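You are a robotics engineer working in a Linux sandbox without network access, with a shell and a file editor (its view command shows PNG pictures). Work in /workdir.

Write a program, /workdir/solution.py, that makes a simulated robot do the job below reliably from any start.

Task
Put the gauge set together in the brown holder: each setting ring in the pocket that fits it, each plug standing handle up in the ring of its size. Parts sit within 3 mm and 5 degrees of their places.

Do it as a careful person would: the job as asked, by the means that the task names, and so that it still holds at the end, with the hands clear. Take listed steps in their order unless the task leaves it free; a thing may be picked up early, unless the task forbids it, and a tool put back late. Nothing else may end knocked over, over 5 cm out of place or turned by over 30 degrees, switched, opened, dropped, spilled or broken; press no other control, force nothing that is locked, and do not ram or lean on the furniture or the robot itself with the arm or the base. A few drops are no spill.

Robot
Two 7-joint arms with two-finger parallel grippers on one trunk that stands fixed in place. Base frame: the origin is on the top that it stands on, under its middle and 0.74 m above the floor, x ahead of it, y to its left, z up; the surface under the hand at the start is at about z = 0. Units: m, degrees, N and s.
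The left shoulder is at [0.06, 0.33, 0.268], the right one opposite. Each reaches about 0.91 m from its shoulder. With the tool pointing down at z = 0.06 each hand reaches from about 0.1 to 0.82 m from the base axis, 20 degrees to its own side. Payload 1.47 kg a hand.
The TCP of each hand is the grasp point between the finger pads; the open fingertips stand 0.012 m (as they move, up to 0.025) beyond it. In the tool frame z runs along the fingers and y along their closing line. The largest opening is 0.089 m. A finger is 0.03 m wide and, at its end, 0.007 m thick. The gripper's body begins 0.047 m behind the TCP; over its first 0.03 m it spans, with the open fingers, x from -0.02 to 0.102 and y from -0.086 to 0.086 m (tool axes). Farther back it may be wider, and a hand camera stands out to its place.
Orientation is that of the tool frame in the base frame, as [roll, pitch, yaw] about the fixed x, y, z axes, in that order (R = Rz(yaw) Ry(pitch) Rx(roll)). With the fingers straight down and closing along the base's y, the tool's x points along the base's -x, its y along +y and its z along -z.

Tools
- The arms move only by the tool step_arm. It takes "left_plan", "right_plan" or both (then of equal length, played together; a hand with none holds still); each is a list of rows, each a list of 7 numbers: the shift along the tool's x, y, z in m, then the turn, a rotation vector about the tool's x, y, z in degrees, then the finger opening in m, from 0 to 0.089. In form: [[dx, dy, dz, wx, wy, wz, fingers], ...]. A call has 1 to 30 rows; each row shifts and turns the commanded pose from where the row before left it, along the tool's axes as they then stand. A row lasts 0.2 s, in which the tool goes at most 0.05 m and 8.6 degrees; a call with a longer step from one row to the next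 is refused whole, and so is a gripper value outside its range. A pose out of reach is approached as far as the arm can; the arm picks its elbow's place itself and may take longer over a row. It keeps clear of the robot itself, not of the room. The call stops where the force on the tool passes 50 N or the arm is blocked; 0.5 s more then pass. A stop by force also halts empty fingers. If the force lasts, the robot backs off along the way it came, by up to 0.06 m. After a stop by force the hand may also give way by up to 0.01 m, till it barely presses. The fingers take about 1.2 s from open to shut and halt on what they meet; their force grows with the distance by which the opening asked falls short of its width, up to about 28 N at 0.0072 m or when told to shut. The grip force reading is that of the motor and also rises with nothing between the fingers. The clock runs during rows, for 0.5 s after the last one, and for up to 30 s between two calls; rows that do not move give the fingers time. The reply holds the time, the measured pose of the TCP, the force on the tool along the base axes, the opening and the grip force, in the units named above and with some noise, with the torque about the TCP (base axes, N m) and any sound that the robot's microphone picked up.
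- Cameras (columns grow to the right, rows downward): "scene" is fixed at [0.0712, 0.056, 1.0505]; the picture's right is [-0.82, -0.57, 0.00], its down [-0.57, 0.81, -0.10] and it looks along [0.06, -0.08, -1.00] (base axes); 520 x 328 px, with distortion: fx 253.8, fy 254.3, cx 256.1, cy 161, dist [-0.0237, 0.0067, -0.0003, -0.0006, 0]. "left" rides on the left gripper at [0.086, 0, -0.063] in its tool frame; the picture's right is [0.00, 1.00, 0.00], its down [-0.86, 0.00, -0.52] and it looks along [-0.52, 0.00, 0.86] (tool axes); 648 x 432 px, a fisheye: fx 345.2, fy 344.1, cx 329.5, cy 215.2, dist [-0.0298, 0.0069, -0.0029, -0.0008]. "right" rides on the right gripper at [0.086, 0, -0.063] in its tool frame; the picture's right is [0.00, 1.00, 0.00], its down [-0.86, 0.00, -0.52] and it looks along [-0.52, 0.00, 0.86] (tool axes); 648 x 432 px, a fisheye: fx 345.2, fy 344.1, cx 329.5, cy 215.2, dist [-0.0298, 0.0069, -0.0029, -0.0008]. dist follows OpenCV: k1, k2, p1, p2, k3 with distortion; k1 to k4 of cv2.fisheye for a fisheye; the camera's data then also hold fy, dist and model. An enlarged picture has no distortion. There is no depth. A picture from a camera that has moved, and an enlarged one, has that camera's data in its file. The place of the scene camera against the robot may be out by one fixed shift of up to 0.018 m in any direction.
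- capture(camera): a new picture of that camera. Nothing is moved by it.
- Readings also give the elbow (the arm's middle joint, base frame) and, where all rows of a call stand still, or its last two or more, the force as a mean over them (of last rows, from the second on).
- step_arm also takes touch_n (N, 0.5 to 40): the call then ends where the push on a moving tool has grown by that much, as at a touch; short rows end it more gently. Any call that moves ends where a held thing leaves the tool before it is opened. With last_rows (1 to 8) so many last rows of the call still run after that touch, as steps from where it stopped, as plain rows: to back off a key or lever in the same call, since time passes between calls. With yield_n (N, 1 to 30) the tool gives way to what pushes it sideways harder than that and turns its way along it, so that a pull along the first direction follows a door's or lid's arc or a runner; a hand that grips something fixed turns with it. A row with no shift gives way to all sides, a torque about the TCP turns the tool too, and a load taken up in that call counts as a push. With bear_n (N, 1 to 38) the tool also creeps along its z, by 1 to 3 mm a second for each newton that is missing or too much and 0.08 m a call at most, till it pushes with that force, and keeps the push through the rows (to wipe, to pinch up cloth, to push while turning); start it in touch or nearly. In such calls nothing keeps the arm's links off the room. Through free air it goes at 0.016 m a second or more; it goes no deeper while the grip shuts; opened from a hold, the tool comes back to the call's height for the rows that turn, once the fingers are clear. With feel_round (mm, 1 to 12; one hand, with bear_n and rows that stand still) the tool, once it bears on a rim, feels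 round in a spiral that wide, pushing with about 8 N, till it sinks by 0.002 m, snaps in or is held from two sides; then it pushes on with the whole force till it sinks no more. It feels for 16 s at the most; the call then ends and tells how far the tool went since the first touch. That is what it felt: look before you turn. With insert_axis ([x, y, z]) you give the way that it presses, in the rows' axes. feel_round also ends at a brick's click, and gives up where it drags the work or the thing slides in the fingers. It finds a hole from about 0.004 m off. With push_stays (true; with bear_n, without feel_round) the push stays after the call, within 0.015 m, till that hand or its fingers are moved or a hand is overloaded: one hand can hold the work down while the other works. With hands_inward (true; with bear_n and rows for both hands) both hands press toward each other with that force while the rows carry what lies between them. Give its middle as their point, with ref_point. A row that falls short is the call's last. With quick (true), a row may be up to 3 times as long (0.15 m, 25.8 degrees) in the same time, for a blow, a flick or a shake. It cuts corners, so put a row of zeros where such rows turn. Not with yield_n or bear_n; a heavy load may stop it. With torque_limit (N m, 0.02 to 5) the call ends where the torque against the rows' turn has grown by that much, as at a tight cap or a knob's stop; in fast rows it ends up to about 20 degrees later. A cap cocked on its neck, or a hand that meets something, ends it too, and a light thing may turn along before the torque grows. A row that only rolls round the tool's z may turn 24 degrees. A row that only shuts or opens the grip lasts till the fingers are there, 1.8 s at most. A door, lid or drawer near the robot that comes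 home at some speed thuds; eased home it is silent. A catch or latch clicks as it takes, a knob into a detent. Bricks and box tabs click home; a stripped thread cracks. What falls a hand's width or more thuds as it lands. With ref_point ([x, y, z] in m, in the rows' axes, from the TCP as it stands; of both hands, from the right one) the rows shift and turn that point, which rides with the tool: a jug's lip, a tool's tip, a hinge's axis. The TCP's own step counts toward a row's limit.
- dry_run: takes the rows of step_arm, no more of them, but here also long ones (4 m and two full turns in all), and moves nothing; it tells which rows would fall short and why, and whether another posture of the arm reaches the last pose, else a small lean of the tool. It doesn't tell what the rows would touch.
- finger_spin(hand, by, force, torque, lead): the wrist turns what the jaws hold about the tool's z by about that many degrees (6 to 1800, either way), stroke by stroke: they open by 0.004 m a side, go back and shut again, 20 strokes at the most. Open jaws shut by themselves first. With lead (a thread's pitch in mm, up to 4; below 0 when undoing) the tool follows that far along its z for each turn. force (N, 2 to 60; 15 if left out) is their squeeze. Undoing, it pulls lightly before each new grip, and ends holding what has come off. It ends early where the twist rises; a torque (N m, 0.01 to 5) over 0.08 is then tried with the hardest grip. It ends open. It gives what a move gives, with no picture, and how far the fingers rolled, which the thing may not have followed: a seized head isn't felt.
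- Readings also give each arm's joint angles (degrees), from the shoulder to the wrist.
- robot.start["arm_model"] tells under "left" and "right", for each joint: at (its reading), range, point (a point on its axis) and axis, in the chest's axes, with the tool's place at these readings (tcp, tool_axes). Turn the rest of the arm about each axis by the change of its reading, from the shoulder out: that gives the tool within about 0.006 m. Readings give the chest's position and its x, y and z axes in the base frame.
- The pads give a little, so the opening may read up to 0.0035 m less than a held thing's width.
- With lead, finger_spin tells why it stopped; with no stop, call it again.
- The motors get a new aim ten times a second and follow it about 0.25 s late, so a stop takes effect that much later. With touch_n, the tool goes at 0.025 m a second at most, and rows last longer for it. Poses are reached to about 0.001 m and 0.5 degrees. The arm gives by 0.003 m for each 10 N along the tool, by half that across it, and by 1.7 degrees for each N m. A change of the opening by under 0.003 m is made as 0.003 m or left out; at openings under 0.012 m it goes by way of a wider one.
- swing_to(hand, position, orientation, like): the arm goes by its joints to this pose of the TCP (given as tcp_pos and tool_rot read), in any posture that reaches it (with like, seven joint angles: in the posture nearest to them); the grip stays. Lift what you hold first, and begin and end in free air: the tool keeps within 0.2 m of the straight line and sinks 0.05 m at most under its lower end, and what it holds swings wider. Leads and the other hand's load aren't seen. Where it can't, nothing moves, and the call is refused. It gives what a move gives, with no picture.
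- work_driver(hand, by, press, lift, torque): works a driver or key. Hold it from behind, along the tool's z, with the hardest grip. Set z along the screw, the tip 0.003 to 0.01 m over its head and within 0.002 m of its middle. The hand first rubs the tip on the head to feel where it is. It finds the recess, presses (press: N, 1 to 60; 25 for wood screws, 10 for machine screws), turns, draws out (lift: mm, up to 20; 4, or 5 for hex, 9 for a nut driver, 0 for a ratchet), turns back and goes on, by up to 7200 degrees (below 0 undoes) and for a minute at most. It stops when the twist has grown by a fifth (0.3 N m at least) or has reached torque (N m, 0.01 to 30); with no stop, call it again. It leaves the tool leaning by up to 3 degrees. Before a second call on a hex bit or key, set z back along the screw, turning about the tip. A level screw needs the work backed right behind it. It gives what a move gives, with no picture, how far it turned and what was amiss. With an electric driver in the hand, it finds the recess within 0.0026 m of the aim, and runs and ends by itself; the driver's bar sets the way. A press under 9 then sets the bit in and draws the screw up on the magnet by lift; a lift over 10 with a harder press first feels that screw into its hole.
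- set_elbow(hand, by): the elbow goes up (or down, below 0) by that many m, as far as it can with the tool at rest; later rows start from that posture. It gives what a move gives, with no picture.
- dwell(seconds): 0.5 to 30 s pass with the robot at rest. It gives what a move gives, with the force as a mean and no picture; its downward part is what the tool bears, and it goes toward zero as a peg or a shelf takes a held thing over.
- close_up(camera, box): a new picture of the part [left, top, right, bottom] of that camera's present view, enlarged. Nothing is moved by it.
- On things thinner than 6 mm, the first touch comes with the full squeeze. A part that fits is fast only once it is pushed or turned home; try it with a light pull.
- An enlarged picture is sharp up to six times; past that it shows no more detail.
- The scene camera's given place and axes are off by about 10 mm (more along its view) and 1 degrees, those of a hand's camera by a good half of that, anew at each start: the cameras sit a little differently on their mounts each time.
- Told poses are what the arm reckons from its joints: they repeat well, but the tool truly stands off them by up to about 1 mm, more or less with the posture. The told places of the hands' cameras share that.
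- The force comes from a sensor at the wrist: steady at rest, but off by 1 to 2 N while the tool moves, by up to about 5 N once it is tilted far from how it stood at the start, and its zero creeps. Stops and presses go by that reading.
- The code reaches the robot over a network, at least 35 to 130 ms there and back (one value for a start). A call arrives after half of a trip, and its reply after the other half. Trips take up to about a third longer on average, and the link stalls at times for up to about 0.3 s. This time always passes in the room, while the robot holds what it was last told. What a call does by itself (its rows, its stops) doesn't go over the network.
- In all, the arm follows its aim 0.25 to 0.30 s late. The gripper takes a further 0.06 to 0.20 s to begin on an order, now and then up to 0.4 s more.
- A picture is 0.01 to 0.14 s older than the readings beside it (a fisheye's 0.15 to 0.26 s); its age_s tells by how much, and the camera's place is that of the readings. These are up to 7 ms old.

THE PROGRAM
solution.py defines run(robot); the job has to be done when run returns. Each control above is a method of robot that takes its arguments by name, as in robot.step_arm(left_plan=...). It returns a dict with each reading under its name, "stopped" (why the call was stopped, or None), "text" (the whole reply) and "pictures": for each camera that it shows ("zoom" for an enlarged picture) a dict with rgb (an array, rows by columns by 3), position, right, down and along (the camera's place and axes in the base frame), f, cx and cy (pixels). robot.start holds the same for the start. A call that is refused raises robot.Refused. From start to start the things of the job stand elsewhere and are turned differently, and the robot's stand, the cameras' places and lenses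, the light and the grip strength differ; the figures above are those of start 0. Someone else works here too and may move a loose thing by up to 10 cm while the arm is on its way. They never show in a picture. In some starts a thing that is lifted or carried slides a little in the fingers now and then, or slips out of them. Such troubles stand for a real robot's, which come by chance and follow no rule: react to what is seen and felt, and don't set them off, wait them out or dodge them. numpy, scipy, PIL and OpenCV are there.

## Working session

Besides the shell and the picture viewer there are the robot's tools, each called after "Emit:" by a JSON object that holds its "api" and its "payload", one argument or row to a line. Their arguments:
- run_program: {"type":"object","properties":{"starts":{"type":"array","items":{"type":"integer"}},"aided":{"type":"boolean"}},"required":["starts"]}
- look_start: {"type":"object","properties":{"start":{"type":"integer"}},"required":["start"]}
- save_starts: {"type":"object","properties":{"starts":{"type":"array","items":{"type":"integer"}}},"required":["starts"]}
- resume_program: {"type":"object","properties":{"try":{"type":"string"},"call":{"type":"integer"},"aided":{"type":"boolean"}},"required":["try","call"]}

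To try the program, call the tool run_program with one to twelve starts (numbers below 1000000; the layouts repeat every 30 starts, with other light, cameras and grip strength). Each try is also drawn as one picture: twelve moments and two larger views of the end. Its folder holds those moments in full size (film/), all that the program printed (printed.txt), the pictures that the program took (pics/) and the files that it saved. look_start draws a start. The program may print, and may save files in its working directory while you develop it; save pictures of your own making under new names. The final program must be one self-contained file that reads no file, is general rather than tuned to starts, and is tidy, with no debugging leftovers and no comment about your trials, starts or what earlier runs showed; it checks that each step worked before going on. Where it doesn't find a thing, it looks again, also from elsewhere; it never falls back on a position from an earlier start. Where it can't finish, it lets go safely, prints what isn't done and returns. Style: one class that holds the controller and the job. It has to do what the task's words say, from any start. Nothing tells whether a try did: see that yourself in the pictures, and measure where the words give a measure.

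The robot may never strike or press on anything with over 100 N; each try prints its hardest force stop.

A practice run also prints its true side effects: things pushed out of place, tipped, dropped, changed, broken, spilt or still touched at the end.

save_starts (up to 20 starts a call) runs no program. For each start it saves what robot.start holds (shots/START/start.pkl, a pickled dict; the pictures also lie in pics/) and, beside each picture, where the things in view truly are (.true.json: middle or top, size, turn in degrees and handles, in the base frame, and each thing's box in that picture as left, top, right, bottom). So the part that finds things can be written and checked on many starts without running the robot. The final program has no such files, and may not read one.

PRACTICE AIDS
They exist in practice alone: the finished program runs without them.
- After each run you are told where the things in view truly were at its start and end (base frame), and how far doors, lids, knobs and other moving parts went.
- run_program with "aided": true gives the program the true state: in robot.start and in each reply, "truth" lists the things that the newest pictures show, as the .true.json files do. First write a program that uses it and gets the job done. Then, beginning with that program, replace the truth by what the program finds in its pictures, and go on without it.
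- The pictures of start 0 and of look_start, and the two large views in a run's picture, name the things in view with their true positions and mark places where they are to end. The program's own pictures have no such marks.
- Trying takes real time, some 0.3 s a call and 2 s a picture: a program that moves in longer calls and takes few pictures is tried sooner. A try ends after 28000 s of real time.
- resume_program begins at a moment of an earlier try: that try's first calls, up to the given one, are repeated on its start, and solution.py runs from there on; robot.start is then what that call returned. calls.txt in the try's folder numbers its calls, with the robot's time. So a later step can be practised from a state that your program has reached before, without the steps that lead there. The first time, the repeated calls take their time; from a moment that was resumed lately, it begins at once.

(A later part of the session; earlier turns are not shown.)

```bash
cd /workdir; cat dev/p1_head.py dev/p1b_vision.py
```

```text
"""Assemble the gauge set: every ring into its pocket, every plug into its ring.

The hand cameras survey the table and are calibrated on the holder's pockets. Each part is
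then measured from close by, picked up, measured again in the fingers, felt into its place
and checked there. Lengths are in metres and angles in radians unless stated otherwise.
"""
from types import SimpleNamespace as Record

import cv2
import numpy as np
from scipy import ndimage
from scipy.optimize import least_squares, linear_sum_assignment
from scipy.spatial.transform import Rotation

HANDS = ("right", "left")
SIDE = {"left": 1.0, "right": -1.0}
UP = np.array([0.0, 0.0, 1.0])

# The gauge set, smallest size first. A part's pose is the middle of its foot and its axes.
BORES = (0.008, 0.012, 0.016, 0.020, 0.025)
RING_DIAMETERS = (0.032, 0.038, 0.044, 0.050, 0.056)
SIZES = range(len(BORES))
RING_HEIGHT = 0.018
PLUG_HEIGHT = 0.070
PLUG_SHOULDER = 0.0247
PLUG_BAND = (0.0305, 0.0355)
HANDLE_FLATS = 0.0151
HANDLE_CHAMFER = 0.001
HANDLE_CORNER = HANDLE_FLATS / np.sqrt(3)
HOLDER_TOP = 0.018
POCKET_RADII = np.array(RING_DIAMETERS) / 2 + 0.0005
POCKET_FLOOR = 0.012
STAND_FLOOR = 0.008

MIDDLE = {"ring": RING_HEIGHT, "plug": 0.05}   # height of the middle of the edges that are measured
EDGE_RISE = {"steel": 0.08, "light": 0.12, "green": 0.08}
BLOOM = 0.8
LEVEL_SLACK = np.array([0.01, 0.01, 1e-4, 1e-4, 1e-4, 0.2])
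UPRIGHT_SLACK = np.array([0.01, 0.01, 0.006, 0.001, 0.001, 0.2])
FREE_SLACK = np.array([0.01, 0.01, 0.006, 0.15, 0.15, 0.2])
HELD_SLACK = np.array([0.003, 0.002, 0.002, 0.02, 0.06, 0.2])

OPEN = 0.089
RELEASE = 0.012         # how far the fingers open to let go
DETOUR_COST = 25        # of setting a part down on the way, for another grasp
# Pitches of the tool against an upright part that a grasp may have, each with its cost.
PITCHES = {"ring": ((0, 0), (-15, 5), (15, 5)),
           "plug": ((0, 0), (-15, 2), (15, 3), (-30, 4), (30, 7), (45, 12)),
           "lying": ((-45, 0), (-55, 1), (75, 4), (89, 5))}
CLEAR_HEIGHT = 0.095    # higher than everything on the table
SWING_HEIGHT = 0.14     # lowest point of hand and load where a joint move begins or ends
CLUTTER_HEIGHT = 0.06   # assumed wherever the bare table has not been seen
PARKED = np.radians([-16, -32, 0, 105, 0, 107, 0])

# Table map: cell centres, indexed [x, y].
CELL = 0.005
MAP_X = np.arange(-0.15, 0.9, CELL)
MAP_Y = np.arange(-1.0, 0.9, CELL)

# Spheres [x, y, z, radius] that stand for the hand in clearance checks, in tool axes.
HAND_SPHERES = np.array([
    [0, 0.03, 0.005, 0.027], [0, -0.03, 0.005, 0.027], [0, 0.048, -0.04, 0.029],
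    [0, -0.048, -0.04, 0.029], [0, 0.03, -0.09, 0.026], [0, -0.03, -0.09, 0.026],
    [0.086, 0, -0.065, 0.012], [0, 0, -0.15, 0.048], [0, 0, -0.2, 0.048], [0, 0, -0.25, 0.04]])
# Capsules (end, end, radius) that stand for the camera mast.
MAST = (((0, 0, 0), (0, 0, 0.05), 0.048), ((0, 0, 0.11), (0.04, 0, 0.11), 0.008),
        ((0, 0, 0.12), (-0.08, 0, 0.8), 0.018))


def unit(v):
    return v / np.linalg.norm(v, axis=-1, keepdims=True)


def turn(rotvec):
    return Rotation.from_rotvec(rotvec).as_matrix()


def rotvec_of(matrix):
    return Rotation.from_matrix(matrix).as_rotvec()


def align(a, b):
    """Smallest rotation that takes the unit vector a to the unit vector b."""
    axis = np.cross(a, b)
    sine = np.linalg.norm(axis, axis=-1, keepdims=True)
    return turn(axis / (sine + 1e-12) * np.arctan2(sine, np.sum(a * b, axis=-1, keepdims=True)))


def tilt_of(axes):
    """Angle in degrees between a part's axis and the vertical."""
    return np.degrees(np.arccos(np.clip(axes[2, 2], -1, 1)))


def tool_axes(yaw, pitch=0.0):
    """Fingers down and camera towards -x, pitched (camera up) and yawed, both in degrees."""
    return Rotation.from_euler("ZY", [yaw, pitch], degrees=True).as_matrix() * [-1, 1, -1]


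def fingertip(opening):
    """How far the fingertips stand beyond the TCP; their linkage pushes them out as they shut."""
    return np.sqrt(0.055 ** 2 - (opening / 2 - 0.009) ** 2) - 0.030


def segment_distance(points, a, b):
    span = b - a
    share = np.sum((points - a) * span, axis=-1) / (np.sum(span * span, axis=-1) + 1e-12)
    return np.linalg.norm(points - a - np.clip(share, 0, 1)[..., None] * span, axis=-1)


def circle(count, start=0.0):
    angles = start + np.linspace(0, 2 * np.pi, count, endpoint=False)
    return np.stack([np.cos(angles), np.sin(angles), np.zeros(count)], axis=1)


def project(view, points):
    """Pixels at which a view shows points of the base frame."""
    q = (points - view.origin) @ view.axes
    off_axis = np.hypot(q[..., 0], q[..., 1]) + 1e-12
    angle = np.arctan2(off_axis, q[..., 2])
    if view.dist is None:
        radius = np.tan(np.minimum(angle, 1.5))
    else:
        radius = angle * np.polyval(view.dist, np.minimum(angle, 1.3) ** 2)
    return q[..., :2] * (radius / off_axis)[..., None] * view.focal + view.centre


def rays(view, pixels):
    """Unit directions of pixels, in the camera's own axes."""
    q = (np.asarray(pixels, float) - view.centre) / view.focal
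    radius = np.linalg.norm(q, axis=-1, keepdims=True) + 1e-12
    angle = np.arctan(radius)
    if view.dist is not None:
        for _ in range(8):
            angle = radius / np.polyval(view.dist, angle ** 2)
    return np.concatenate([q * np.sin(angle) / radius, np.cos(angle)], axis=-1)


def meet_level(view, directions, height):
    """Points where rays of a view meet a horizontal plane."""
    d = directions @ view.axes.T
    return view.origin + d * ((height - view.origin[2]) / np.minimum(d[..., 2], -1e-6))[..., None]


def sample(image, pixels):
    """Values of a float image at pixels; nan outside it."""
    flat = pixels.reshape(-1, 2)
    values = ndimage.map_coordinates(image, [flat[:, 1], flat[:, 0]], order=1, cval=np.nan)
    return values.reshape(pixels.shape[:-1])


def feature(view, name):
    """A single-channel image of the view that brings out one material; nan behind the fingers."""
    if name not in view.features:
        r, g, b = cv2.split(cv2.GaussianBlur(view.rgb.astype(np.float32), (0, 0), 0.7))
        least, most = np.minimum(np.minimum(r, g), b), np.maximum(np.maximum(r, g), b)
        image = {
            "steel": lambda: np.log(least + 12) - 0.5 * np.log(most + 12),
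            "light": lambda: np.log(g + 12),
            "green": lambda: (g - np.maximum(r, b)) / (g + 12),
            "felt": lambda: (1 - 2.5 * (g - b) / (most - least + 3)) * (r > 1.2 * np.maximum(g, b) + 3),
            "fitting": lambda: 1.0 * ((r > 0.9 * most) & (most > 60)),
            "table": lambda: (np.minimum(g, b) - r) / (np.maximum(g, b) + 12),
        }[name]()
        view.features[name] = np.where(view.hidden, np.nan, image).astype(np.float32)
    return view.features[name]


def level_grid(xs, ys, height):
    return np.stack(np.broadcast_arrays(xs[:, None], ys[None, :], height), axis=-1)


def find_steps(image, pixels, normals, reach):
    """Offset and size of the strongest rise of an image along each normal, within reach pixels."""
    offsets = np.arange(-np.ceil(reach) - 3, np.ceil(reach) + 3.1, 0.5)
    profile = sample(image, pixels[:, None] + offsets[:, None] * normals[:, None])
    rise = np.nan_to_num(7 * ndimage.gaussian_filter1d(profile, 2.0, order=1, radius=5)[:, 5:-5])
    offsets = offsets[5:-5]
    best = np.clip((rise * (1 - 0.3 * (offsets / offsets[-1]) ** 2)).argmax(axis=1), 1, len(offsets) - 2)
    before, peak, after = (rise[np.arange(len(best)), best + k] for k in (-1, 0, 1))
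    shift = np.clip(0.5 * (before - after) / np.minimum(before - 2 * peak + after, -1e-6), -1, 1)
    return offsets[best] + 0.5 * shift, np.where(np.isfinite(profile).all(axis=1), peak, np.nan)


def ring_edges(size):
    """Edges of a ring's top face: (feature, points, their directions, the side where the feature rises)."""
    outward = circle(48)
    along = np.cross(UP, outward)
    outer = (RING_DIAMETERS[size] / 2 - 0.0003) * outward + RING_HEIGHT * UP
    bore = (BORES[size] / 2 + 0.0003) * outward + RING_HEIGHT * UP
    return [("steel", outer, along, -outward), ("steel", bore[::2], along[::2], outward[::2])]


def plug_edges(eye):
    """Edges of a plug's green band and the outline of its handle, as seen from a point in its own frame."""
    corners, normals = HANDLE_CORNER * circle(6), circle(6, np.pi / 6)
    top = PLUG_HEIGHT - HANDLE_CHAMFER
    band, outline = [], []
    facing = normals @ unit(eye - 0.05 * UP) - HANDLE_FLATS / 2 / np.linalg.norm(eye - 0.05 * UP)
    for k, normal in enumerate(normals):
        side = corners[(k + 1) % 6] - corners[k]
        points = corners[k] + np.linspace(0.15, 0.85, 6)[:, None] * side
        if facing[k] > 0.2:
            band += [(p + z * UP, side, sign * UP) for p in points for z, sign in zip(PLUG_BAND, (1, -1))]
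        if facing[k] < 0 and eye[2] > PLUG_HEIGHT:
            bevel = HANDLE_CHAMFER * (UP - normal) * ((eye - points[0] - top * UP) @ (normal + UP) < 0)
            outline += [(p + top * UP + bevel, side, normal + UP) for p in points]
        if (facing[k] < 0) != (facing[k - 1] < 0):
            outline += [(corners[k] + z * UP, UP, corners[k]) for z in np.linspace(PLUG_BAND[1] + 0.002, top, 12)]
    return [(name, *map(np.array, zip(*edge))) for name, edge in (("light", outline), ("green", band)) if edge]


def edge_marks(view, kind, size, pose):
    """Where a view should show a part's edges, and its scale there in pixels per metre."""
    foot, axes = pose
    marks = []
    for name, points, along, rising in ring_edges(size) if kind == "ring" else plug_edges((view.origin - foot) @ axes):
        pixels, ahead, aside = project(view, foot + (points + 1e-4 * np.array([0 * along, unit(along), rising])) @ axes.T)
        normals = unit((ahead - pixels)[:, ::-1] * [1, -1] + 1e-9)
        normals *= np.sign(np.sum(normals * (aside - pixels), axis=1, keepdims=True) + 1e-15)
        marks.append(Record(name=name, points=points, pixels=pixels, normals=normals))
    return marks, view.focal[0] / np.linalg.norm(foot + MIDDLE[kind] * axes[:, 2] - view.origin)


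def best_shift(view, marks, scale, reach):
    """The shift in the picture, within a reach in metres, at which most of the marks lie on edges."""
    step = max(0.0007 * scale, 1.0)
    steps = np.arange(-int(reach * scale / step), int(reach * scale / step) + 1) * step
    shifts = np.stack(np.meshgrid(steps, steps), axis=-1).reshape(-1, 1, 2)
    score = 0
    for mark in marks:
        high, low = (sample(feature(view, mark.name), mark.pixels + shifts + (side * 1.3 * step - BLOOM) * mark.normals)
                     for side in (1, -1))
        rise = np.nan_to_num(high - low) / EDGE_RISE[mark.name]
        score += np.sqrt(np.clip(rise - 0.3, 0, 4)).mean(axis=1) / len(marks)
    return score.max(), shifts[score.argmax(), 0]


def fit_pose(view, kind, size, guesses, slack, reach, basis=np.eye(3)):
    """Fit a part's edges to a view, starting from the guess that suits it best.

    The slack tells how far the pose is likely to be off, along and about the axes of the basis.
    Bright areas spread in a picture, so each feature's bloom is fitted along with the pose.
    The result's share tells how much of its least supported edge lies where the pose puts it.
    """
    shifts = [best_shift(view, *edge_marks(view, kind, size, guess), reach) for guess in guesses]
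    chosen = int(np.argmax([score for score, _ in shifts]))
    guess, shift = guesses[chosen], shifts[chosen][1]

    def posed(x):
        axes = turn(basis @ (slack[3:] * x[3:6])) @ guess[1]
        return guess[0] + MIDDLE[kind] * (guess[1] - axes)[:, 2] + basis @ (slack[:3] * x[:3]), axes

    def misses(x):
        foot, axes = posed(x)
        across = np.sum((project(view, foot + points @ axes.T) - targets) * normals, axis=1)
        return (across - BLOOM - 0.6 * x[blooms]) / (0.0002 * scale + 0.2)

    x, prior = np.zeros(8), 3 * np.eye(8)
    for window in (0.0016, 0.0011, 0.0007, 0.0007):
        marks, scale = edge_marks(view, kind, size, posed(x))
        targets, strong, blooms = [], [], []
        for mark in marks:
            index = 7 if mark.name == "green" else 6
            expected = mark.pixels + shift - (BLOOM + 0.6 * x[index]) * mark.normals
            offsets, rise = find_steps(feature(view, mark.name), expected, mark.normals, window * scale)
            targets += list(expected + offsets[:, None] * mark.normals)
            strong += list(rise > EDGE_RISE[mark.name])
            blooms += [index] * len(rise)
        points, normals = np.vstack([m.points for m in marks]), np.vstack([m.normals for m in marks])
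        targets, weights = np.array(targets), np.array(strong, float)
        for _ in range(5):
            miss = misses(x)
            jacobian = np.array([misses(x + 0.01 * d) - miss for d in np.eye(8)]) / 0.01
            x = x - np.linalg.solve(jacobian * weights @ jacobian.T + prior, jacobian @ (weights * miss) + prior @ x)
            weights = strong / (1 + (misses(x) / 1.5) ** 2)
        shift = 0.0
    shares = [group.mean() for group in np.split(weights > 0.3, np.cumsum([len(m.points) for m in marks])[:-1])]
    return Record(kind=kind, size=size, pose=posed(x), shares=shares, share=min(shares), x=x,
                  quality=weights.mean() - 0.01 * x @ x)


def peaks(points, scores, least, spacing, most):
    """Indices of the best scores whose points keep a spacing from each other."""
    chosen, scores = [], np.nan_to_num(scores, nan=-1.0)
    while len(chosen) < most and len(scores) and scores.max() > least:
        chosen.append(scores.argmax())
        scores = np.where(np.linalg.norm(points - points[chosen[-1]], axis=1) < spacing, -1.0, scores)
    return chosen


def ring_seeds(view):
    """Likely rings in a view: bright annuli with a darker bore, taken to lie on the table."""
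    cell = 0.002
    grid = level_grid(*(np.arange(c - 0.5, c + 0.5, cell) for c in view.origin[:2]), RING_HEIGHT)
    steel = sample(feature(view, "steel"), project(view, grid))
    steel = np.nan_to_num(steel, nan=np.nanmedian(steel))
    offsets = np.arange(-18, 19) * cell
    radius = np.hypot(offsets[:, None], offsets)

    def mean(low, high):
        kernel = ((radius >= low) & (radius < high)).astype(np.float32)
        return cv2.filter2D(steel, -1, kernel / kernel.sum())

    scores = np.max([mean(bore / 2 + 0.002, outer / 2 - 0.001)
                     - np.maximum(mean(outer / 2 + 0.002, outer / 2 + 0.007), mean(0, bore / 2 - 0.001) - 0.05)
                     for bore, outer in zip(BORES, RING_DIAMETERS)], axis=0)
    points, scores = grid[scores > 0.1], scores[scores > 0.1]
    seeds = []
    for i in peaks(points, scores, 0.1, 0.025, 10):
        guess = [(points[i] - RING_HEIGHT * UP, np.eye(3))]
        quality = max(fit_pose(view, "ring", size, guess, LEVEL_SLACK, 0.005).quality for size in SIZES)
        seeds.append(Record(kind="ring", score=scores[i] + quality, middle=points[i], axis=UP, view=view))
    return seeds


def plug_scores(view, middles, axis):
    """How much a view looks like a dark handle with a green band, for handles with these middles and an axis."""
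    sight = unit(view.origin - middles)
    side = unit(np.cross(axis, sight) + 1e-9)
    front = np.cross(side, axis)

    def mean(name, places):
        points = np.stack([middles + (z - MIDDLE["plug"]) * axis + s * side + f * front for z, s, f in places])
        return sample(feature(view, name), project(view, points)).mean(axis=0)

    heights = (0.042, 0.05, 0.058, 0.066)
    inside = mean("light", [(z, s, 0) for z in heights for s in (-0.0035, 0.0035)] + [(0.07, 0, -0.002)])
    flanks = [mean("light", [(z, s, 0) for z in heights]) for s in (-0.0115, 0.0115)]
    beyond = mean("light", [(0.073, s, -0.011) for s in (-0.004, 0.004)])
    band = mean("green", [(np.mean(PLUG_BAND), s, 0.007) for s in (-0.003, 0, 0.003)])
    contrast = np.minimum(np.minimum(*flanks), beyond + 0.3) - inside
    return np.minimum(contrast, 0.6) + 0.2 * contrast + 2 * band


def plug_seeds(view, lying):
    """Likely plugs in a view, standing or, if asked for, lying as well."""
    light = feature(view, "light")
    filled = np.nan_to_num(light, nan=np.nanmin(light))
    stride = max(int(view.focal[0] / view.origin[2] * 0.0018), 1)
    dark = cv2.morphologyEx(filled, cv2.MORPH_BLACKHAT, np.ones((16 * stride + 1,) * 2, np.uint8)) > 0.35
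    dark = ndimage.binary_erosion(dark & ~view.hidden, np.ones((3, 3)))
    directions = rays(view, np.argwhere(dark[::stride, ::stride])[:, ::-1] * stride)
    directions = directions[np.linalg.norm(meet_level(view, directions, 0.05) - view.origin, axis=1) < 0.62]
    families = [(MIDDLE["plug"] + STAND_FLOOR / 2, UP)] + [(0.012, axis) for axis in circle(24) if lying]
    middles = np.array([meet_level(view, directions, height) for height, _ in families])
    scores = np.nan_to_num([plug_scores(view, m, axis) for m, (_, axis) in zip(middles, families)], nan=-1.0)
    best = scores.argmax(axis=0)
    return [Record(kind="plug", score=scores[best[i], i], middle=middles[best[i], i], axis=families[best[i]][1],
                   view=view) for i in peaks(middles[0], scores.max(axis=0), 0.5, 0.022, 16)]


def seeds_in(view, kind, lying):
    return ring_seeds(view) if kind == "ring" else plug_seeds(view, lying)


def plug_size_evidence(view, pose):
    """For each size, how plainly a view shows both flanks and the shoulder of such a measuring head."""
    foot, axes = pose
    axis = axes[:, 2]
    side = unit(np.cross(axis, view.origin - foot))
    front = np.cross(side, axis)
    angles = np.radians(np.linspace(-75, 75, 25))[:, None]
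    arc = np.cos(angles) * front + np.sin(angles) * side
    heights = np.linspace(0.008, 0.020, 25)[:, None] * axis
    channels = [np.log(c + 12) for c in cv2.split(cv2.GaussianBlur(view.rgb.astype(np.float32), (0, 0), 1.0))]

    def contrast(radius, centres, outward):
        radii = radius + np.arange(-0.0009, 0.001, 0.00015)[:, None, None]
        values = np.array([sample(c, project(view, foot + centres + radii * outward)) for c in channels])
        return np.nan_to_num(values[:, 4:] - values[:, :-4])

    evidence = []
    for bore in BORES:
        flanks = [np.linalg.norm(contrast(bore / 2, heights, s * side).mean(axis=2), axis=0).max() for s in (1, -1)]
        shoulder = np.median(np.linalg.norm(contrast(bore / 2 - 0.0003, PLUG_SHOULDER * axis, arc), axis=0).max(axis=0))
        evidence.append(min(flanks) * np.sqrt(min(shoulder, 1.5)))
    return np.array(evidence)


def middle_of(kind, pose):
    return pose[0] + MIDDLE[kind] * pose[1][:, 2]


def pose_at(kind, middle, axes):
    return middle - MIDDLE[kind] * axes[:, 2], axes


def outline_of(kind, size, pose, margin=0.0):
    """Points round the foot and the top of a part."""
    radius, height = (RING_DIAMETERS[size] / 2, RING_HEIGHT) if kind == "ring" else (0.0125, PLUG_HEIGHT)
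    rim = (radius + margin) * circle(12)
    return pose[0] + np.vstack([rim - margin * UP, rim + (height + margin) * UP]) @ pose[1].T


def slid_to(view, point, height):
    """The point at a height that a view shows in the same place as the given one."""
    return view.origin + (point - view.origin) * (height - view.origin[2]) / (point[2] - view.origin[2])


def measure_ring(view, middle, sizes, reach):
    """The ring that fits a close view best near a place: flat on the table, or raised and perhaps leaning."""
    def best_fit(heights, leans, slack):
        return max((fit_pose(view, "ring", size, [pose_at("ring", slid_to(view, middle, RING_HEIGHT + height), turn(lean))
                                                  for height in heights for lean in leans], slack, reach)
                    for size in sizes), key=lambda fit: fit.quality)

    flat = best_fit([0.0], [np.zeros(3)], LEVEL_SLACK)
    if flat.quality > 0.8:
        return flat
    raised = best_fit([0.008, 0.018, 0.03], np.vstack([np.zeros(3), 0.25 * circle(6)]), FREE_SLACK)
    return raised if raised.quality > flat.quality + 0.1 and raised.pose[0][2] > 0.003 else flat


def measure_plug(view, middle, axis, reach):
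    """The plug that fits a close view best near a place, standing or lying about along an axis."""
    standing = axis[2] > 0.97
    leans = [align(UP, UP if standing else axis)]
    if not standing:
        leans = [turn(swing * UP) @ leans[0] for swing in np.radians([-8, -4, 0, 4, 8])]
    guesses = [pose_at("plug", middle, lean @ turn(spin * UP)) for lean in leans for spin in np.radians([0, 15, 30, 45])]
    return fit_pose(view, "plug", None, guesses, UPRIGHT_SLACK if standing else FREE_SLACK, reach)
```

```bash
cd /workdir; cat dev/p2_motion.py
```

```text
class GaugeSetJob:
    """Controller and job. A step that fails raises RuntimeError, and the job recovers from it."""

    def __init__(self, robot):
        self.robot = robot
        self.state = robot.start
        self.opening = dict.fromkeys(HANDS, OPEN)
        self.aim = {hand: self.pose(hand) for hand in HANDS}
        self.load = dict.fromkeys(HANDS)
        self.arms = {hand: self.arm_model(hand) for hand in HANDS}
        self.mount = {hand: np.zeros(6) for hand in HANDS}
        self.camera = {}
        for hand in HANDS:
            view = self.make_view(hand, robot.start["pictures"][hand])
            position, axes = view.tool
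            self.camera[hand] = Record(offset=(view.origin - position) @ axes,
                                       along=view.axes[:, 2] @ axes, wide=view)
        self.terrain = np.full((len(MAP_X), len(MAP_Y)), CLUTTER_HEIGHT)
        self.table = Record(front=0.68, right=-0.56)
        self.pockets = None
        self.parts = [Record(kind=kind, size=size, pose=None, last_seen=None, grip=None, done=False)
                      for kind in ("ring", "plug") for size in SIZES]

    # Kinematics

    def pose(self, hand):
        axes = Rotation.from_euler("xyz", self.state[f"{hand}_tool_rot"], degrees=True)
        return np.array(self.state[f"{hand}_tcp_pos"], float), axes.as_matrix()

    def joints(self, hand):
        return np.radians(self.state[f"{hand}_joint angles"])

    def arm_model(self, hand):
        model = self.state["arm_model"][hand]
        chest = np.array(self.state["chest position"])
        axes = unit(np.array(model["axis"]))
        low, high = np.radians(model["range"]).T
        return Record(at=np.radians(model["at"]), low=low, high=high, axes=axes,
                      points=chest + model["point"], tcp=chest + model["tcp"],
                      tool=np.array(model["tool_axes"]).T,
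                      skew=np.array([np.cross(np.eye(3), axis) for axis in axes]))

    def forward(self, hand, q):
        """TCP, tool axes, joint points and joint axes for a batch of postures."""
        arm = self.arms[hand]
        rotation, shift = np.tile(np.eye(3), (len(q), 1, 1)), np.zeros((len(q), 3))
        points, axes = np.empty((2, len(q), 7, 3))
        for i, skew in enumerate(arm.skew):
            points[:, i] = rotation @ arm.points[i] + shift
            axes[:, i] = rotation @ arm.axes[i]
            angle = (q[:, i] - arm.at[i])[:, None, None]
            rotation = rotation @ (np.eye(3) + np.sin(angle) * skew + (1 - np.cos(angle)) * (skew @ skew))
            shift = points[:, i] - rotation @ arm.points[i]
        return rotation @ arm.tcp + shift, rotation @ arm.tool, points, axes

    def inverse(self, hand, positions, axes, seeds, steps=30):
        """Postures near the seeds that reach a batch of poses, and which of them do reach."""
        arm, q = self.arms[hand], seeds
        for step in range(steps + 1):
            tcp, tool, points, joint_axes = self.forward(hand, q)
            error = np.hstack([positions - tcp, 0.25 * rotvec_of(axes @ tool.transpose(0, 2, 1))])
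            miss = np.linalg.norm(error, axis=1)
            if step == steps or miss.max() < 3e-4:
                return q, miss < 1e-3
            jacobian = np.concatenate([np.cross(joint_axes, tcp[:, None] - points), 0.25 * joint_axes], 2)
            pull = (jacobian @ error[..., None])[..., 0]
            jacobian[((q < arm.low + 0.03) & (pull < 0)) | ((q > arm.high - 0.03) & (pull > 0))] = 0
            normal = jacobian.transpose(0, 2, 1) @ jacobian + 2e-4 * np.eye(6)
            change = (jacobian @ np.linalg.solve(normal, error[..., None]))[..., 0]
            change *= np.minimum(1, 0.4 / (np.abs(change).max(axis=1, keepdims=True) + 1e-9))
            q = np.clip(q + change, arm.low + 0.02, arm.high - 0.02)

    def clearances(self, hand, q):
        """Gaps of a batch of postures to the robot itself, to the walls and to the table."""
        tcp, tool, points, axes = self.forward(hand, q)
        shoulder, upper, elbow, wrist = (points[:, None, i] for i in (0, 2, 3, 4))
        forearm = wrist + SIDE[hand] * axes[:, None, 4] * np.array([0, 0.08, 0.16])[:, None]
        centres = np.concatenate([tcp[:, None] + HAND_SPHERES[:, :3] @ tool.transpose(0, 2, 1), forearm], 1)
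        radii = np.r_[HAND_SPHERES[:, 3], 0.055, 0.045, 0.045]
        housing = 0.04 * axes[:, None, 1]
        capsules = [(shoulder * [1, 1, 0], shoulder - 0.1 * UP, 0.074), (shoulder - 0.1 * UP, shoulder, 0.063),
                    (shoulder - housing, shoulder + housing, 0.053),
                    (shoulder, shoulder + 0.6 * (upper - shoulder), 0.05)]
        capsules += [(np.array(a), np.array(b), radius) for a, b, radius in MAST]
        other = HANDS[1 - HANDS.index(hand)]
        other_tcp, _, other_points, _ = self.forward(other, PARKED[None])
        chain = [other_points[0, 0] * [1, 1, 0], *other_points[0, [0, 3, 4, 6]], other_tcp[0]]
        capsules += [(a, b, 0.075) for a, b in zip(chain, chain[1:])]
        robot = np.min([segment_distance(centres, a, b) - radii - radius for a, b, radius in capsules], (0, 2))
        outline = np.concatenate([centres, elbow], axis=1)
        margin = np.r_[np.maximum(radii, 0.04), 0.075]
        walls = np.minimum(self.table.front - outline[..., 0], outline[..., 1] - self.table.right) - margin
        return robot, walls.min(axis=1), (outline[..., 2] - margin).min(axis=1)

    def posture_cost(self, hand, q):
        """Low for postures with the elbow up, the joints off their ends and room all round."""
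        arm = self.arms[hand]
        robot, walls, _ = self.clearances(hand, q)
        points = self.forward(hand, q)[2]
        elbow, wrist = points[:, 3] - points[:, 0], points[:, 4] - points[:, 0]
        swivel = np.sum(elbow * unit(np.cross(wrist, UP)), axis=1)
        slack = np.minimum(q - arm.low, arm.high - q) / np.radians([35, 20, 35, 12, 12, 20, 50])
        cost = (swivel / 0.14) ** 2 + 1.5 * (np.abs(q[:, 4]) > 1.6) + 2 * (np.abs(q[:, 2]) > 1.6)
        cost += 2 * np.sum(np.clip(1 - slack, 0, 1) ** 2, axis=1)
        cost += 3 * np.clip(1 - q[:, 3] / 0.7, 0, 1) + 10 * np.clip(-elbow[:, 2] / 0.1, 0, None)
        cost += 5 * np.clip(1 - robot / 0.02, 0, None) ** 2 + 5 * np.clip(1 - walls / 0.04, 0, None) ** 2
        return np.where((robot > -0.012) & (walls > -0.01), cost, np.inf)

    def rank(self, hand, options, moving=True):
        """Options (pose, hover, cost) that the hand can take, cheapest first, each with its posture."""
        if not options:
            return []
        seeds = np.array([[swivel, -0.4, -swivel, 2.3, roll * np.sign(spin), -1.1 if roll else 1.1, spin]
                          for swivel in (0, 0.5, -0.5, 1.1, -1.1) for spin in (-1.8, 1.8)
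                          for roll in (0, 2.8, -2.8)])
        index = np.repeat(np.arange(len(options)), len(seeds))
        positions, axes = (np.array([option.pose[k] for option in options])[index] for k in (0, 1))
        hovers = np.array([option.hover for option in options])[index]
        q = np.tile(seeds, (len(options), 1))
        reach = positions - self.arms[hand].points[0]
        q[:, 0] -= SIDE[hand] * np.arctan2(reach[:, 1], reach[:, 0])
        q, reached = self.inverse(hand, positions, axes, q)
        if not reached.any():
            return []
        q, index = q[reached], index[reached]
        above, reached = self.inverse(hand, hovers[reached], axes[reached], q, steps=12)
        cost = np.maximum(self.posture_cost(hand, q), self.posture_cost(hand, above))
        cost += np.array([option.cost for option in options])[index]
        if moving:
            cost += 0.15 * np.linalg.norm(above - self.joints(hand), axis=1)
        ranked = {}
        for i in np.argsort(cost):
            family = (index[i], round(above[i, 4] / np.pi))
            if reached[i] and np.isfinite(cost[i]) and family not in ranked:
                ranked[family] = Record(**{**vars(options[index[i]]), "hand": hand,
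                                           "cost": cost[i], "posture": above[i]})
        return list(ranked.values())

    # Motion

    def rows(self, hand, poses, step=0.04, degrees=8.0):
        """Plan rows that take the commanded pose through the given poses in straight lines."""
        rows, (position, axes) = [], self.aim[hand]
        for goal, goal_axes in poses:
            rotvec = rotvec_of(axes.T @ goal_axes)
            count = int(max(np.linalg.norm(goal - position) / step, np.degrees(np.linalg.norm(rotvec)) / degrees)) + 1
            for i in range(count):
                shift = (goal - position) @ axes @ turn(rotvec * i / count)
                rows.append((np.r_[shift, np.degrees(rotvec)] / count).tolist() + [self.opening[hand]])
            position, axes = goal, goal_axes
        return rows

    def still(self, hand, count=1):
        return [[0.0] * 6 + [self.opening[hand]]] * count

    def take_reply(self, hand, reply, aim):
        """Store the readings; the aim stands for the commanded pose while the tool is close to it."""
        self.state = reply
        position, axes = self.pose(hand)
        near = np.linalg.norm(aim[0] - position) < 0.002
        aligned = np.linalg.norm(rotvec_of(aim[1].T @ axes)) < 0.015
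        self.aim[hand] = (aim[0] if near else position, aim[1] if aligned else axes)
        return reply["stopped"]

    def move(self, hand, *poses, step=0.04, **options):
        """Go through the poses; returns why the hand was stopped, or None."""
        rows = self.rows(hand, poses, step) + ([] if options else self.still(hand))
        for first in range(0, len(rows), 30):
            reply = self.robot.step_arm(**{f"{hand}_plan": rows[first:first + 30]}, **options)
            if self.take_reply(hand, reply, poses[-1]):
                return reply["stopped"]
        return None

    def go(self, hand, *poses, step=0.04):
        """A move through free air, which has to arrive."""
        stopped = self.move(hand, *poses, step=step)
        if stopped or np.linalg.norm(self.pose(hand)[0] - poses[-1][0]) > 0.006:
            raise RuntimeError(f"the {hand} hand did not arrive: {stopped or 'out of reach'}")

    def set_fingers(self, hand, opening):
        self.opening[hand] = float(np.clip(opening, 0, OPEN))
        reply = self.robot.step_arm(**{f"{hand}_plan": self.still(hand, 2)})
        self.take_reply(hand, reply, self.aim[hand])
        return reply[f"{hand}_width"]

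    def dry_run(self, hand, poses, step=0.06, degrees=25.0):
        rows = self.rows(hand, poses, step, degrees)
        if len(rows) > 30:
            return self.dry_run(hand, poses, step * 1.5, degrees * 1.5)
        return self.robot.dry_run(**{f"{hand}_plan": rows})["text"]

    def in_reach(self, hand, *poses):
        return "fall short" not in self.dry_run(hand, poses)

    def has_posture(self, hand, pose):
        """Whether the robot knows any posture for a pose, whatever the way there."""
        return "no clear posture" not in self.dry_run(hand, [pose], 1.0, 180.0)

    def lowest_point(self, hand, axes):
        """How far the hand and its load reach below the TCP at an orientation."""
        points = self.hand_points(self.state[f"{hand}_width"])
        if self.load[hand]:
            points = np.vstack([points, self.load[hand].grip[0]])
        return -(points @ axes[2]).min()

    def rise(self, hand, height):
        """Lift until the lowest point of hand and load is at a height; give way where the robot is in the way."""
        position, axes = self.aim[hand]
        lift = height + self.lowest_point(hand, axes) - position[2]
        if lift < 0.004:
            return
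        first = (position + min(lift, 0.03) * UP, axes)
        away = unit((position - self.arms[hand].points[0]) * [1, 1, 0])
        for drift in (np.zeros(3), -axes[:, 2] * [1, 1, 0], 0.6 * away, np.array([0.6, 0, 0])):
            goal = (first[0] + max(lift - 0.03, 0) * (UP + drift), axes)
            if self.in_reach(hand, first, goal):
                break
        self.go(hand, first, goal, step=0.025)

    def swing(self, hand, pose, posture):
        orientation = Rotation.from_matrix(pose[1]).as_euler("xyz", degrees=True)
        try:
            reply = self.robot.swing_to(hand=hand, position=pose[0].tolist(), orientation=orientation.tolist(),
                                        like=np.degrees(posture).tolist())
        except self.robot.Refused:
            return False
        if self.take_reply(hand, reply, pose):
            raise RuntimeError(f"the {hand} hand was stopped on its way: {reply['stopped']}")
        return True

    def swing_is_clear(self, hand, posture):
        """Whether turning the joints evenly to a posture keeps off the robot, the walls and the things."""
        robot, walls, table = self.clearances(hand, np.linspace(self.joints(hand), posture, 16))
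        return (robot.min() > min(robot[0], robot[-1], 0.01) - 0.008
                and walls.min() > min(walls[0], walls[-1], 0.03) - 0.01
                and table.min() > min(table[0], table[-1]) - 0.025)

    def travel(self, hand, pose, posture):
        """Swing to a pose high over the table, by way of a raised arm if the direct way is not clear."""
        self.rise(hand, SWING_HEIGHT)
        for wrist in (self.joints(hand)[4:], posture[4:]):
            if self.swing_is_clear(hand, posture) and self.swing(hand, pose, posture):
                return True
            raised = np.r_[0.45, -0.1, 0.0, 1.8, wrist]
            tcp, tool = self.forward(hand, raised[None])[:2]
            self.swing(hand, (tcp[0], tool[0]), raised)
        return self.swing(hand, pose, posture)

    def visit(self, hand, options, tries=6):
        """Go to the hover point of the best option from which the hand gets on to its pose."""
        for option in self.rank(hand, options)[:tries]:
            if self.travel(hand, (option.hover, option.pose[1]), option.posture):
                if option.hover is option.pose[0]:
                    return True
                if self.in_reach(hand, option.pose):
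                    self.go(hand, option.pose)
                    return True
        return False

    def park(self, hand):
        """Take the hand high up to its own side, out of the other one's way."""
        tcp, tool = self.forward(hand, PARKED[None])[:2]
        if np.linalg.norm(self.pose(hand)[0] - tcp[0]) > 0.02 and not self.travel(hand, (tcp[0], tool[0]), PARKED):
            raise RuntimeError(f"the {hand} hand found no way to its side")

    def make_way_for(self, hand):
        self.park(HANDS[1 - HANDS.index(hand)])

    def hand_points(self, opening):
        """Points on the outside of the fingers, gripper body, camera and wrist, in tool axes."""
        tip, half = fingertip(opening), opening / 2
        fingers = [[x, side * (half + y), tip - z] for x in (-0.015, 0, 0.015) for side in (-1, 1)
                   for y, z in ((0.001, 0), (0.008, 0), (0.016, 0.02), (0.03, 0.045))]
        body = [[x, y, -0.047] for x in (-0.02, 0.02) for y in (-0.07, -0.035, 0, 0.035, 0.07)]
        camera = [[x, y, z] for x in (0.07, 0.102) for y in (-0.02, 0.02) for z in (-0.047, -0.08)]
        wrist = [0.048 * circle(8) - z * UP for z in (0.1, 0.15, 0.2, 0.25)]
        return np.vstack([fingers, body, camera, *wrist])

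    # Pictures

    def make_view(self, hand, picture):
        left, _, right = np.linalg.svd(np.array([picture[k] for k in ("right", "down", "along")]).T)
        fisheye = picture.get("model") == "fisheye"
        view = Record(hand=hand, rgb=picture["rgb"], features={}, tool=self.pose(hand),
                      told=(np.array(picture["position"], float), left @ right),
                      focal=np.array([picture["f"], picture.get("fy", picture["f"])]),
                      centre=np.array([picture["cx"], picture["cy"]]),
                      dist=np.r_[np.array(picture["dist"])[::-1], 1] if fisheye else None)
        self.apply_mount(view, self.mount[hand])
        view.hidden = self.finger_mask(view) if fisheye else np.zeros(view.rgb.shape[:2], bool)
        return view

    @staticmethod
    def apply_mount(view, mount):
        """Correct the told camera pose by a shift and a turn in the camera's own axes."""
        view.origin = view.told[0] + view.told[1] @ mount[:3]
        view.axes = view.told[1] @ turn(mount[3:])

    def finger_mask(self, view):
        """Pixels of a whole picture that show the fingers or lie outside the lens's circle."""
        width = self.state[f"{view.hand}_width"]
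        mask = (cv2.dilate(view.rgb.max(axis=2), np.ones((5, 5))) < 4).astype(np.uint8)
        for side in (-1, 1):
            corners = np.array([[x, side * (width / 2 + y), fingertip(width) - z] for x in (-0.02, 0.02)
                                for y, z in ((-0.006, -0.006), (0.016, -0.006), (-0.006, 0.08), (0.045, 0.07))])
            outline = project(view, view.tool[0] + corners @ view.tool[1].T)
            cv2.fillConvexPoly(mask, cv2.convexHull(outline.astype(np.int32)), 1)
        return cv2.dilate(mask, np.ones((9, 9))) > 0

    def picture(self, hand):
        return self.make_view(hand, self.robot.capture(camera=hand)["pictures"][hand])

    def close_up(self, hand, points):
        """An enlarged picture that takes in the given points of the base frame."""
        wide = self.camera[hand].wide
        position, axes = self.pose(hand)
        self.apply_mount(wide, self.mount[hand])
        pixels = project(wide, wide.tool[0] + (points - position) @ axes @ wide.tool[1].T)
        size = np.array(wide.rgb.shape[1::-1])
        half = np.clip(np.ptp(pixels, axis=0).max() / 2 + 6, 54, size[1] / 2)
        middle = np.clip((pixels.min(axis=0) + pixels.max(axis=0)) / 2, half, size - half)
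        box = np.r_[middle - half, middle + half].astype(int).tolist()
        return self.make_view(hand, self.robot.close_up(camera=hand, box=box)["pictures"]["zoom"])

    def aim_camera(self, hand, target, distance, yaws, pitch, costs=None):
        """Bring the camera to a distance from a point, looking at it, at one of the yaws."""
        camera, options = self.camera[hand], []
        for i, yaw in enumerate(yaws):
            axes = tool_axes(yaw, pitch)
            position = target - axes @ (camera.offset + distance * camera.along)
            lift = SWING_HEIGHT + self.lowest_point(hand, axes) - position[2]
            options.append(Record(pose=(position, axes), hover=position + lift * UP if lift > 0 else position,
                                  cost=0 if costs is None else costs[i]))
        if not self.visit(hand, options, tries=4):
            return False
        self.set_fingers(hand, OPEN)
        return True

    # The table and the holder

    def overview(self, hand):
        """A whole picture, which also adds to the map. The walls are taken to stand at the table's edges."""
        view = self.picture(hand)
        grid = level_grid(MAP_X, MAP_Y, 0.0)
        steep = np.linalg.norm(grid[..., :2] - view.origin[:2], axis=-1) < 2 * view.origin[2]
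        fitting = np.nan_to_num(sample(feature(view, "fitting"), project(view, grid + HOLDER_TOP * UP))) * steep
        self.terrain[(fitting > 0.5) & (self.terrain > HOLDER_TOP)] = HOLDER_TOP
        colour = np.nan_to_num(sample(feature(view, "table"), project(view, grid))) * steep
        if (colour > 0.2).any():
            self.terrain[colour > max(0.2, 0.5 * np.median(colour[colour > 0.2]))] = 0.0
        wide = ndimage.binary_opening(self.terrain == 0, np.ones((9, 9)))
        if wide.any():
            self.table.front = max(self.table.front, MAP_X[wide.any(axis=1)].max() - 0.01)
            self.table.right = min(self.table.right, MAP_Y[wide.any(axis=0)].min() + 0.01)
        return view

    def scan(self, hand, attempt=0):
        """Overlapping pictures of the hand's half of the table; each attempt looks from other places."""
        self.make_way_for(hand)
        shift, yaw = ((0.0, 180), (0.05, 140), (-0.04, 220))[attempt % 3]
        views = []
        for y in (-0.06, -0.30, -0.54) if hand == "right" else (0.16, 0.34):
            for x, pitch in ((0.22, 3), (0.46, 36)):
                target = np.array([x + shift, max(y + shift, self.table.right + 0.18), 0.0])
                if self.aim_camera(hand, target, 0.40 - abs(shift), (yaw - 15, yaw, yaw + 15), pitch, (0.5, 0, 0.5)):
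                    views.append(self.overview(hand))
        return views

    @staticmethod
    def felt_patches(view):
        """Middle and radius of each round patch of red felt in a view."""
        cell = 0.001
        xs, ys = (np.arange(c - 0.45, c + 0.45, cell) for c in view.origin[:2])
        felt = np.nan_to_num(sample(feature(view, "felt"), project(view, level_grid(xs, ys, HOLDER_TOP))))
        mask = ndimage.binary_opening(ndimage.gaussian_filter(felt, 1.0) > 0.5, np.ones((5, 5)))
        patches = []
        for contour in cv2.findContours(mask.astype(np.uint8), cv2.RETR_EXTERNAL, cv2.CHAIN_APPROX_NONE)[0]:
            (j, i), radius = cv2.minEnclosingCircle(contour)
            if 0.012 < radius * cell < 0.035 and cv2.contourArea(contour) > 0.65 * np.pi * radius ** 2:
                patches.append(np.array([xs[0] + i * cell, ys[0] + j * cell, radius * cell]))
        return patches

    def find_pockets(self, views):
        """Rough middles of the pockets, smallest first; None unless the views show a row of all five."""
        patches = np.array([patch for view in views for patch in self.felt_patches(view)]).reshape(-1, 3)
        close = np.linalg.norm(patches[:, None, :2] - patches[:, :2], axis=-1) < 0.02
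        pockets = [np.median(patches[close[i]], axis=0) for i in peaks(patches, close.sum(axis=1), 0, 0.035, 5)]
        if len(pockets) < len(BORES):
            return None
        pockets = np.array(sorted(pockets, key=lambda pocket: pocket[2]))
        gaps = np.linalg.norm(np.diff(pockets[:, :2], axis=0), axis=1) - POCKET_RADII[1:] - POCKET_RADII[:-1]
        return pockets[:, :2] if np.abs(pockets[:, 2] - POCKET_RADII).max() < 0.005 and gaps.max() < 0.04 else None

    @staticmethod
    def pocket_rim(view, middle, radius, reach):
        """Rays to a pocket's rim near a guess, with the middle that they give; None if it isn't seen."""
        outward = circle(72)
        middle = np.r_[middle[:2], HOLDER_TOP]
        for reach in (reach, 0.0015):
            pixels = project(view, middle + radius * outward)
            normals = project(view, middle + (radius + reach) * outward) - pixels
            span = np.median(np.linalg.norm(normals, axis=1))
            offsets, rise = find_steps(feature(view, "light"), pixels, unit(normals), min(span, 30))
            seen = rise > 0.1
            if seen.mean() < 0.45:
                return None
            directions = rays(view, (pixels + offsets[:, None] * unit(normals))[seen])
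            points = meet_level(view, directions, HOLDER_TOP)[:, :2]
            fit = least_squares(lambda c: np.linalg.norm(points - c[:2], axis=1) - c[2], np.r_[middle[:2], radius],
                                loss="cauchy", f_scale=0.0003, x_scale=0.001)
            middle[:2] = fit.x[:2]
        good = np.abs(fit.fun) < 0.0006
        if good.sum() < 0.45 * len(outward) or abs(fit.x[2] - radius) > 0.003:
            return None
        return Record(rays=directions[good], middle=middle, share=good.sum() / len(outward))

    def calibrate(self, hand, views):
        """Add looks at the pockets from all round to the views; fit their places and the camera's mounting."""
        self.make_way_for(hand)
        nearest = self.pockets[np.argsort(np.linalg.norm(self.pockets - [0.3, 0.2 * SIDE[hand]], axis=1))]
        wanted = len(views) + 5
        for yaw, pitch, which in ((0, 0, 1), (80, 25, 2), (180, -5, 0), (280, 25, 2), (330, 20, 0),
                                  (130, 0, 1), (230, 0, 2), (30, 10, 0), (180, 20, 1)):
            target = np.r_[nearest[which], HOLDER_TOP]
            if len(views) < wanted and self.aim_camera(hand, target, 0.21, (yaw - 20, yaw, yaw + 20), pitch, (0.3, 0, 0.3)):
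                views.append(self.overview(hand))
        sightings = []
        for view in views:
            for patch in self.felt_patches(view):
                distance = np.linalg.norm(self.pockets - patch[:2], axis=1)
                size = distance.argmin()
                rim = self.pocket_rim(view, patch, POCKET_RADII[size], 0.005)
                steep = np.linalg.norm(patch[:2] - view.origin[:2]) < 0.9 * view.origin[2]
                if distance[size] < 0.026 and steep and rim and rim.share > 0.75:
                    sightings.append(Record(view=view, size=size, rays=rim.rays[::2]))
        if len({id(sighting.view) for sighting in sightings}) < 4:
            raise RuntimeError(f"the {hand} camera sees too little of the holder")

        def residuals(x):
            pockets, errors = x[6:].reshape(-1, 2), []
            for sighting in sightings:
                self.apply_mount(sighting.view, x[:6])
                points = meet_level(sighting.view, sighting.rays, HOLDER_TOP)
                radii = np.linalg.norm(points[:, :2] - pockets[sighting.size], axis=1)
                errors.append((radii - radii.mean()) * 0.2 / np.linalg.norm(points - sighting.view.origin, axis=1))
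            return np.concatenate(errors + [0.03 * x[:6], 0.01 * (pockets - self.pockets).ravel()])

        fit = least_squares(residuals, np.r_[np.zeros(6), self.pockets.ravel()],
                            loss="soft_l1", f_scale=0.0005, x_scale=0.01)
        if np.median(np.abs(fit.fun)) > 0.001:
            raise RuntimeError(f"the {hand} camera's pictures of the holder disagree")
        self.mount[hand], self.pockets = fit.x[:6], fit.x[6:].reshape(-1, 2)
        for view in views:
            self.apply_mount(view, self.mount[hand])

    def heights(self, skip=None):
        """Map of the heights of all that stands on the table, but for one part."""
        grid = level_grid(MAP_X, MAP_Y, 0.0)
        heights = self.terrain.copy()
        ends = np.c_[self.pockets[[0, -1]], [0, 0]]
        heights[segment_distance(grid, *ends) < POCKET_RADII[-1] + 0.008] = HOLDER_TOP
        for part in self.parts:
            if part.pose is not None and part is not skip:
                inside = self.footprint(part, 0.002)
                heights[inside] = np.maximum(heights[inside], outline_of(part.kind, part.size, part.pose)[:, 2].max())
        return heights

    @staticmethod
    def footprint(part, margin):
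        """Cells of the map within a margin of a part."""
        foot, axes = part.pose
        radius, height = (RING_DIAMETERS[part.size] / 2, RING_HEIGHT) if part.kind == "ring" else (0.011, PLUG_HEIGHT)
        ends = np.array([foot, foot + height * axes[:, 2]]) * [1, 1, 0]
        return segment_distance(level_grid(MAP_X, MAP_Y, 0.0), *ends) < radius + margin

    @staticmethod
    def overlap(heights, points):
        """How far points reach below the heights of a map."""
        i = np.clip(np.rint((points[..., 0] - MAP_X[0]) / CELL).astype(int), 0, len(MAP_X) - 1)
        j = np.clip(np.rint((points[..., 1] - MAP_Y[0]) / CELL).astype(int), 0, len(MAP_Y) - 1)
        return heights[i, j] - points[..., 2]
```

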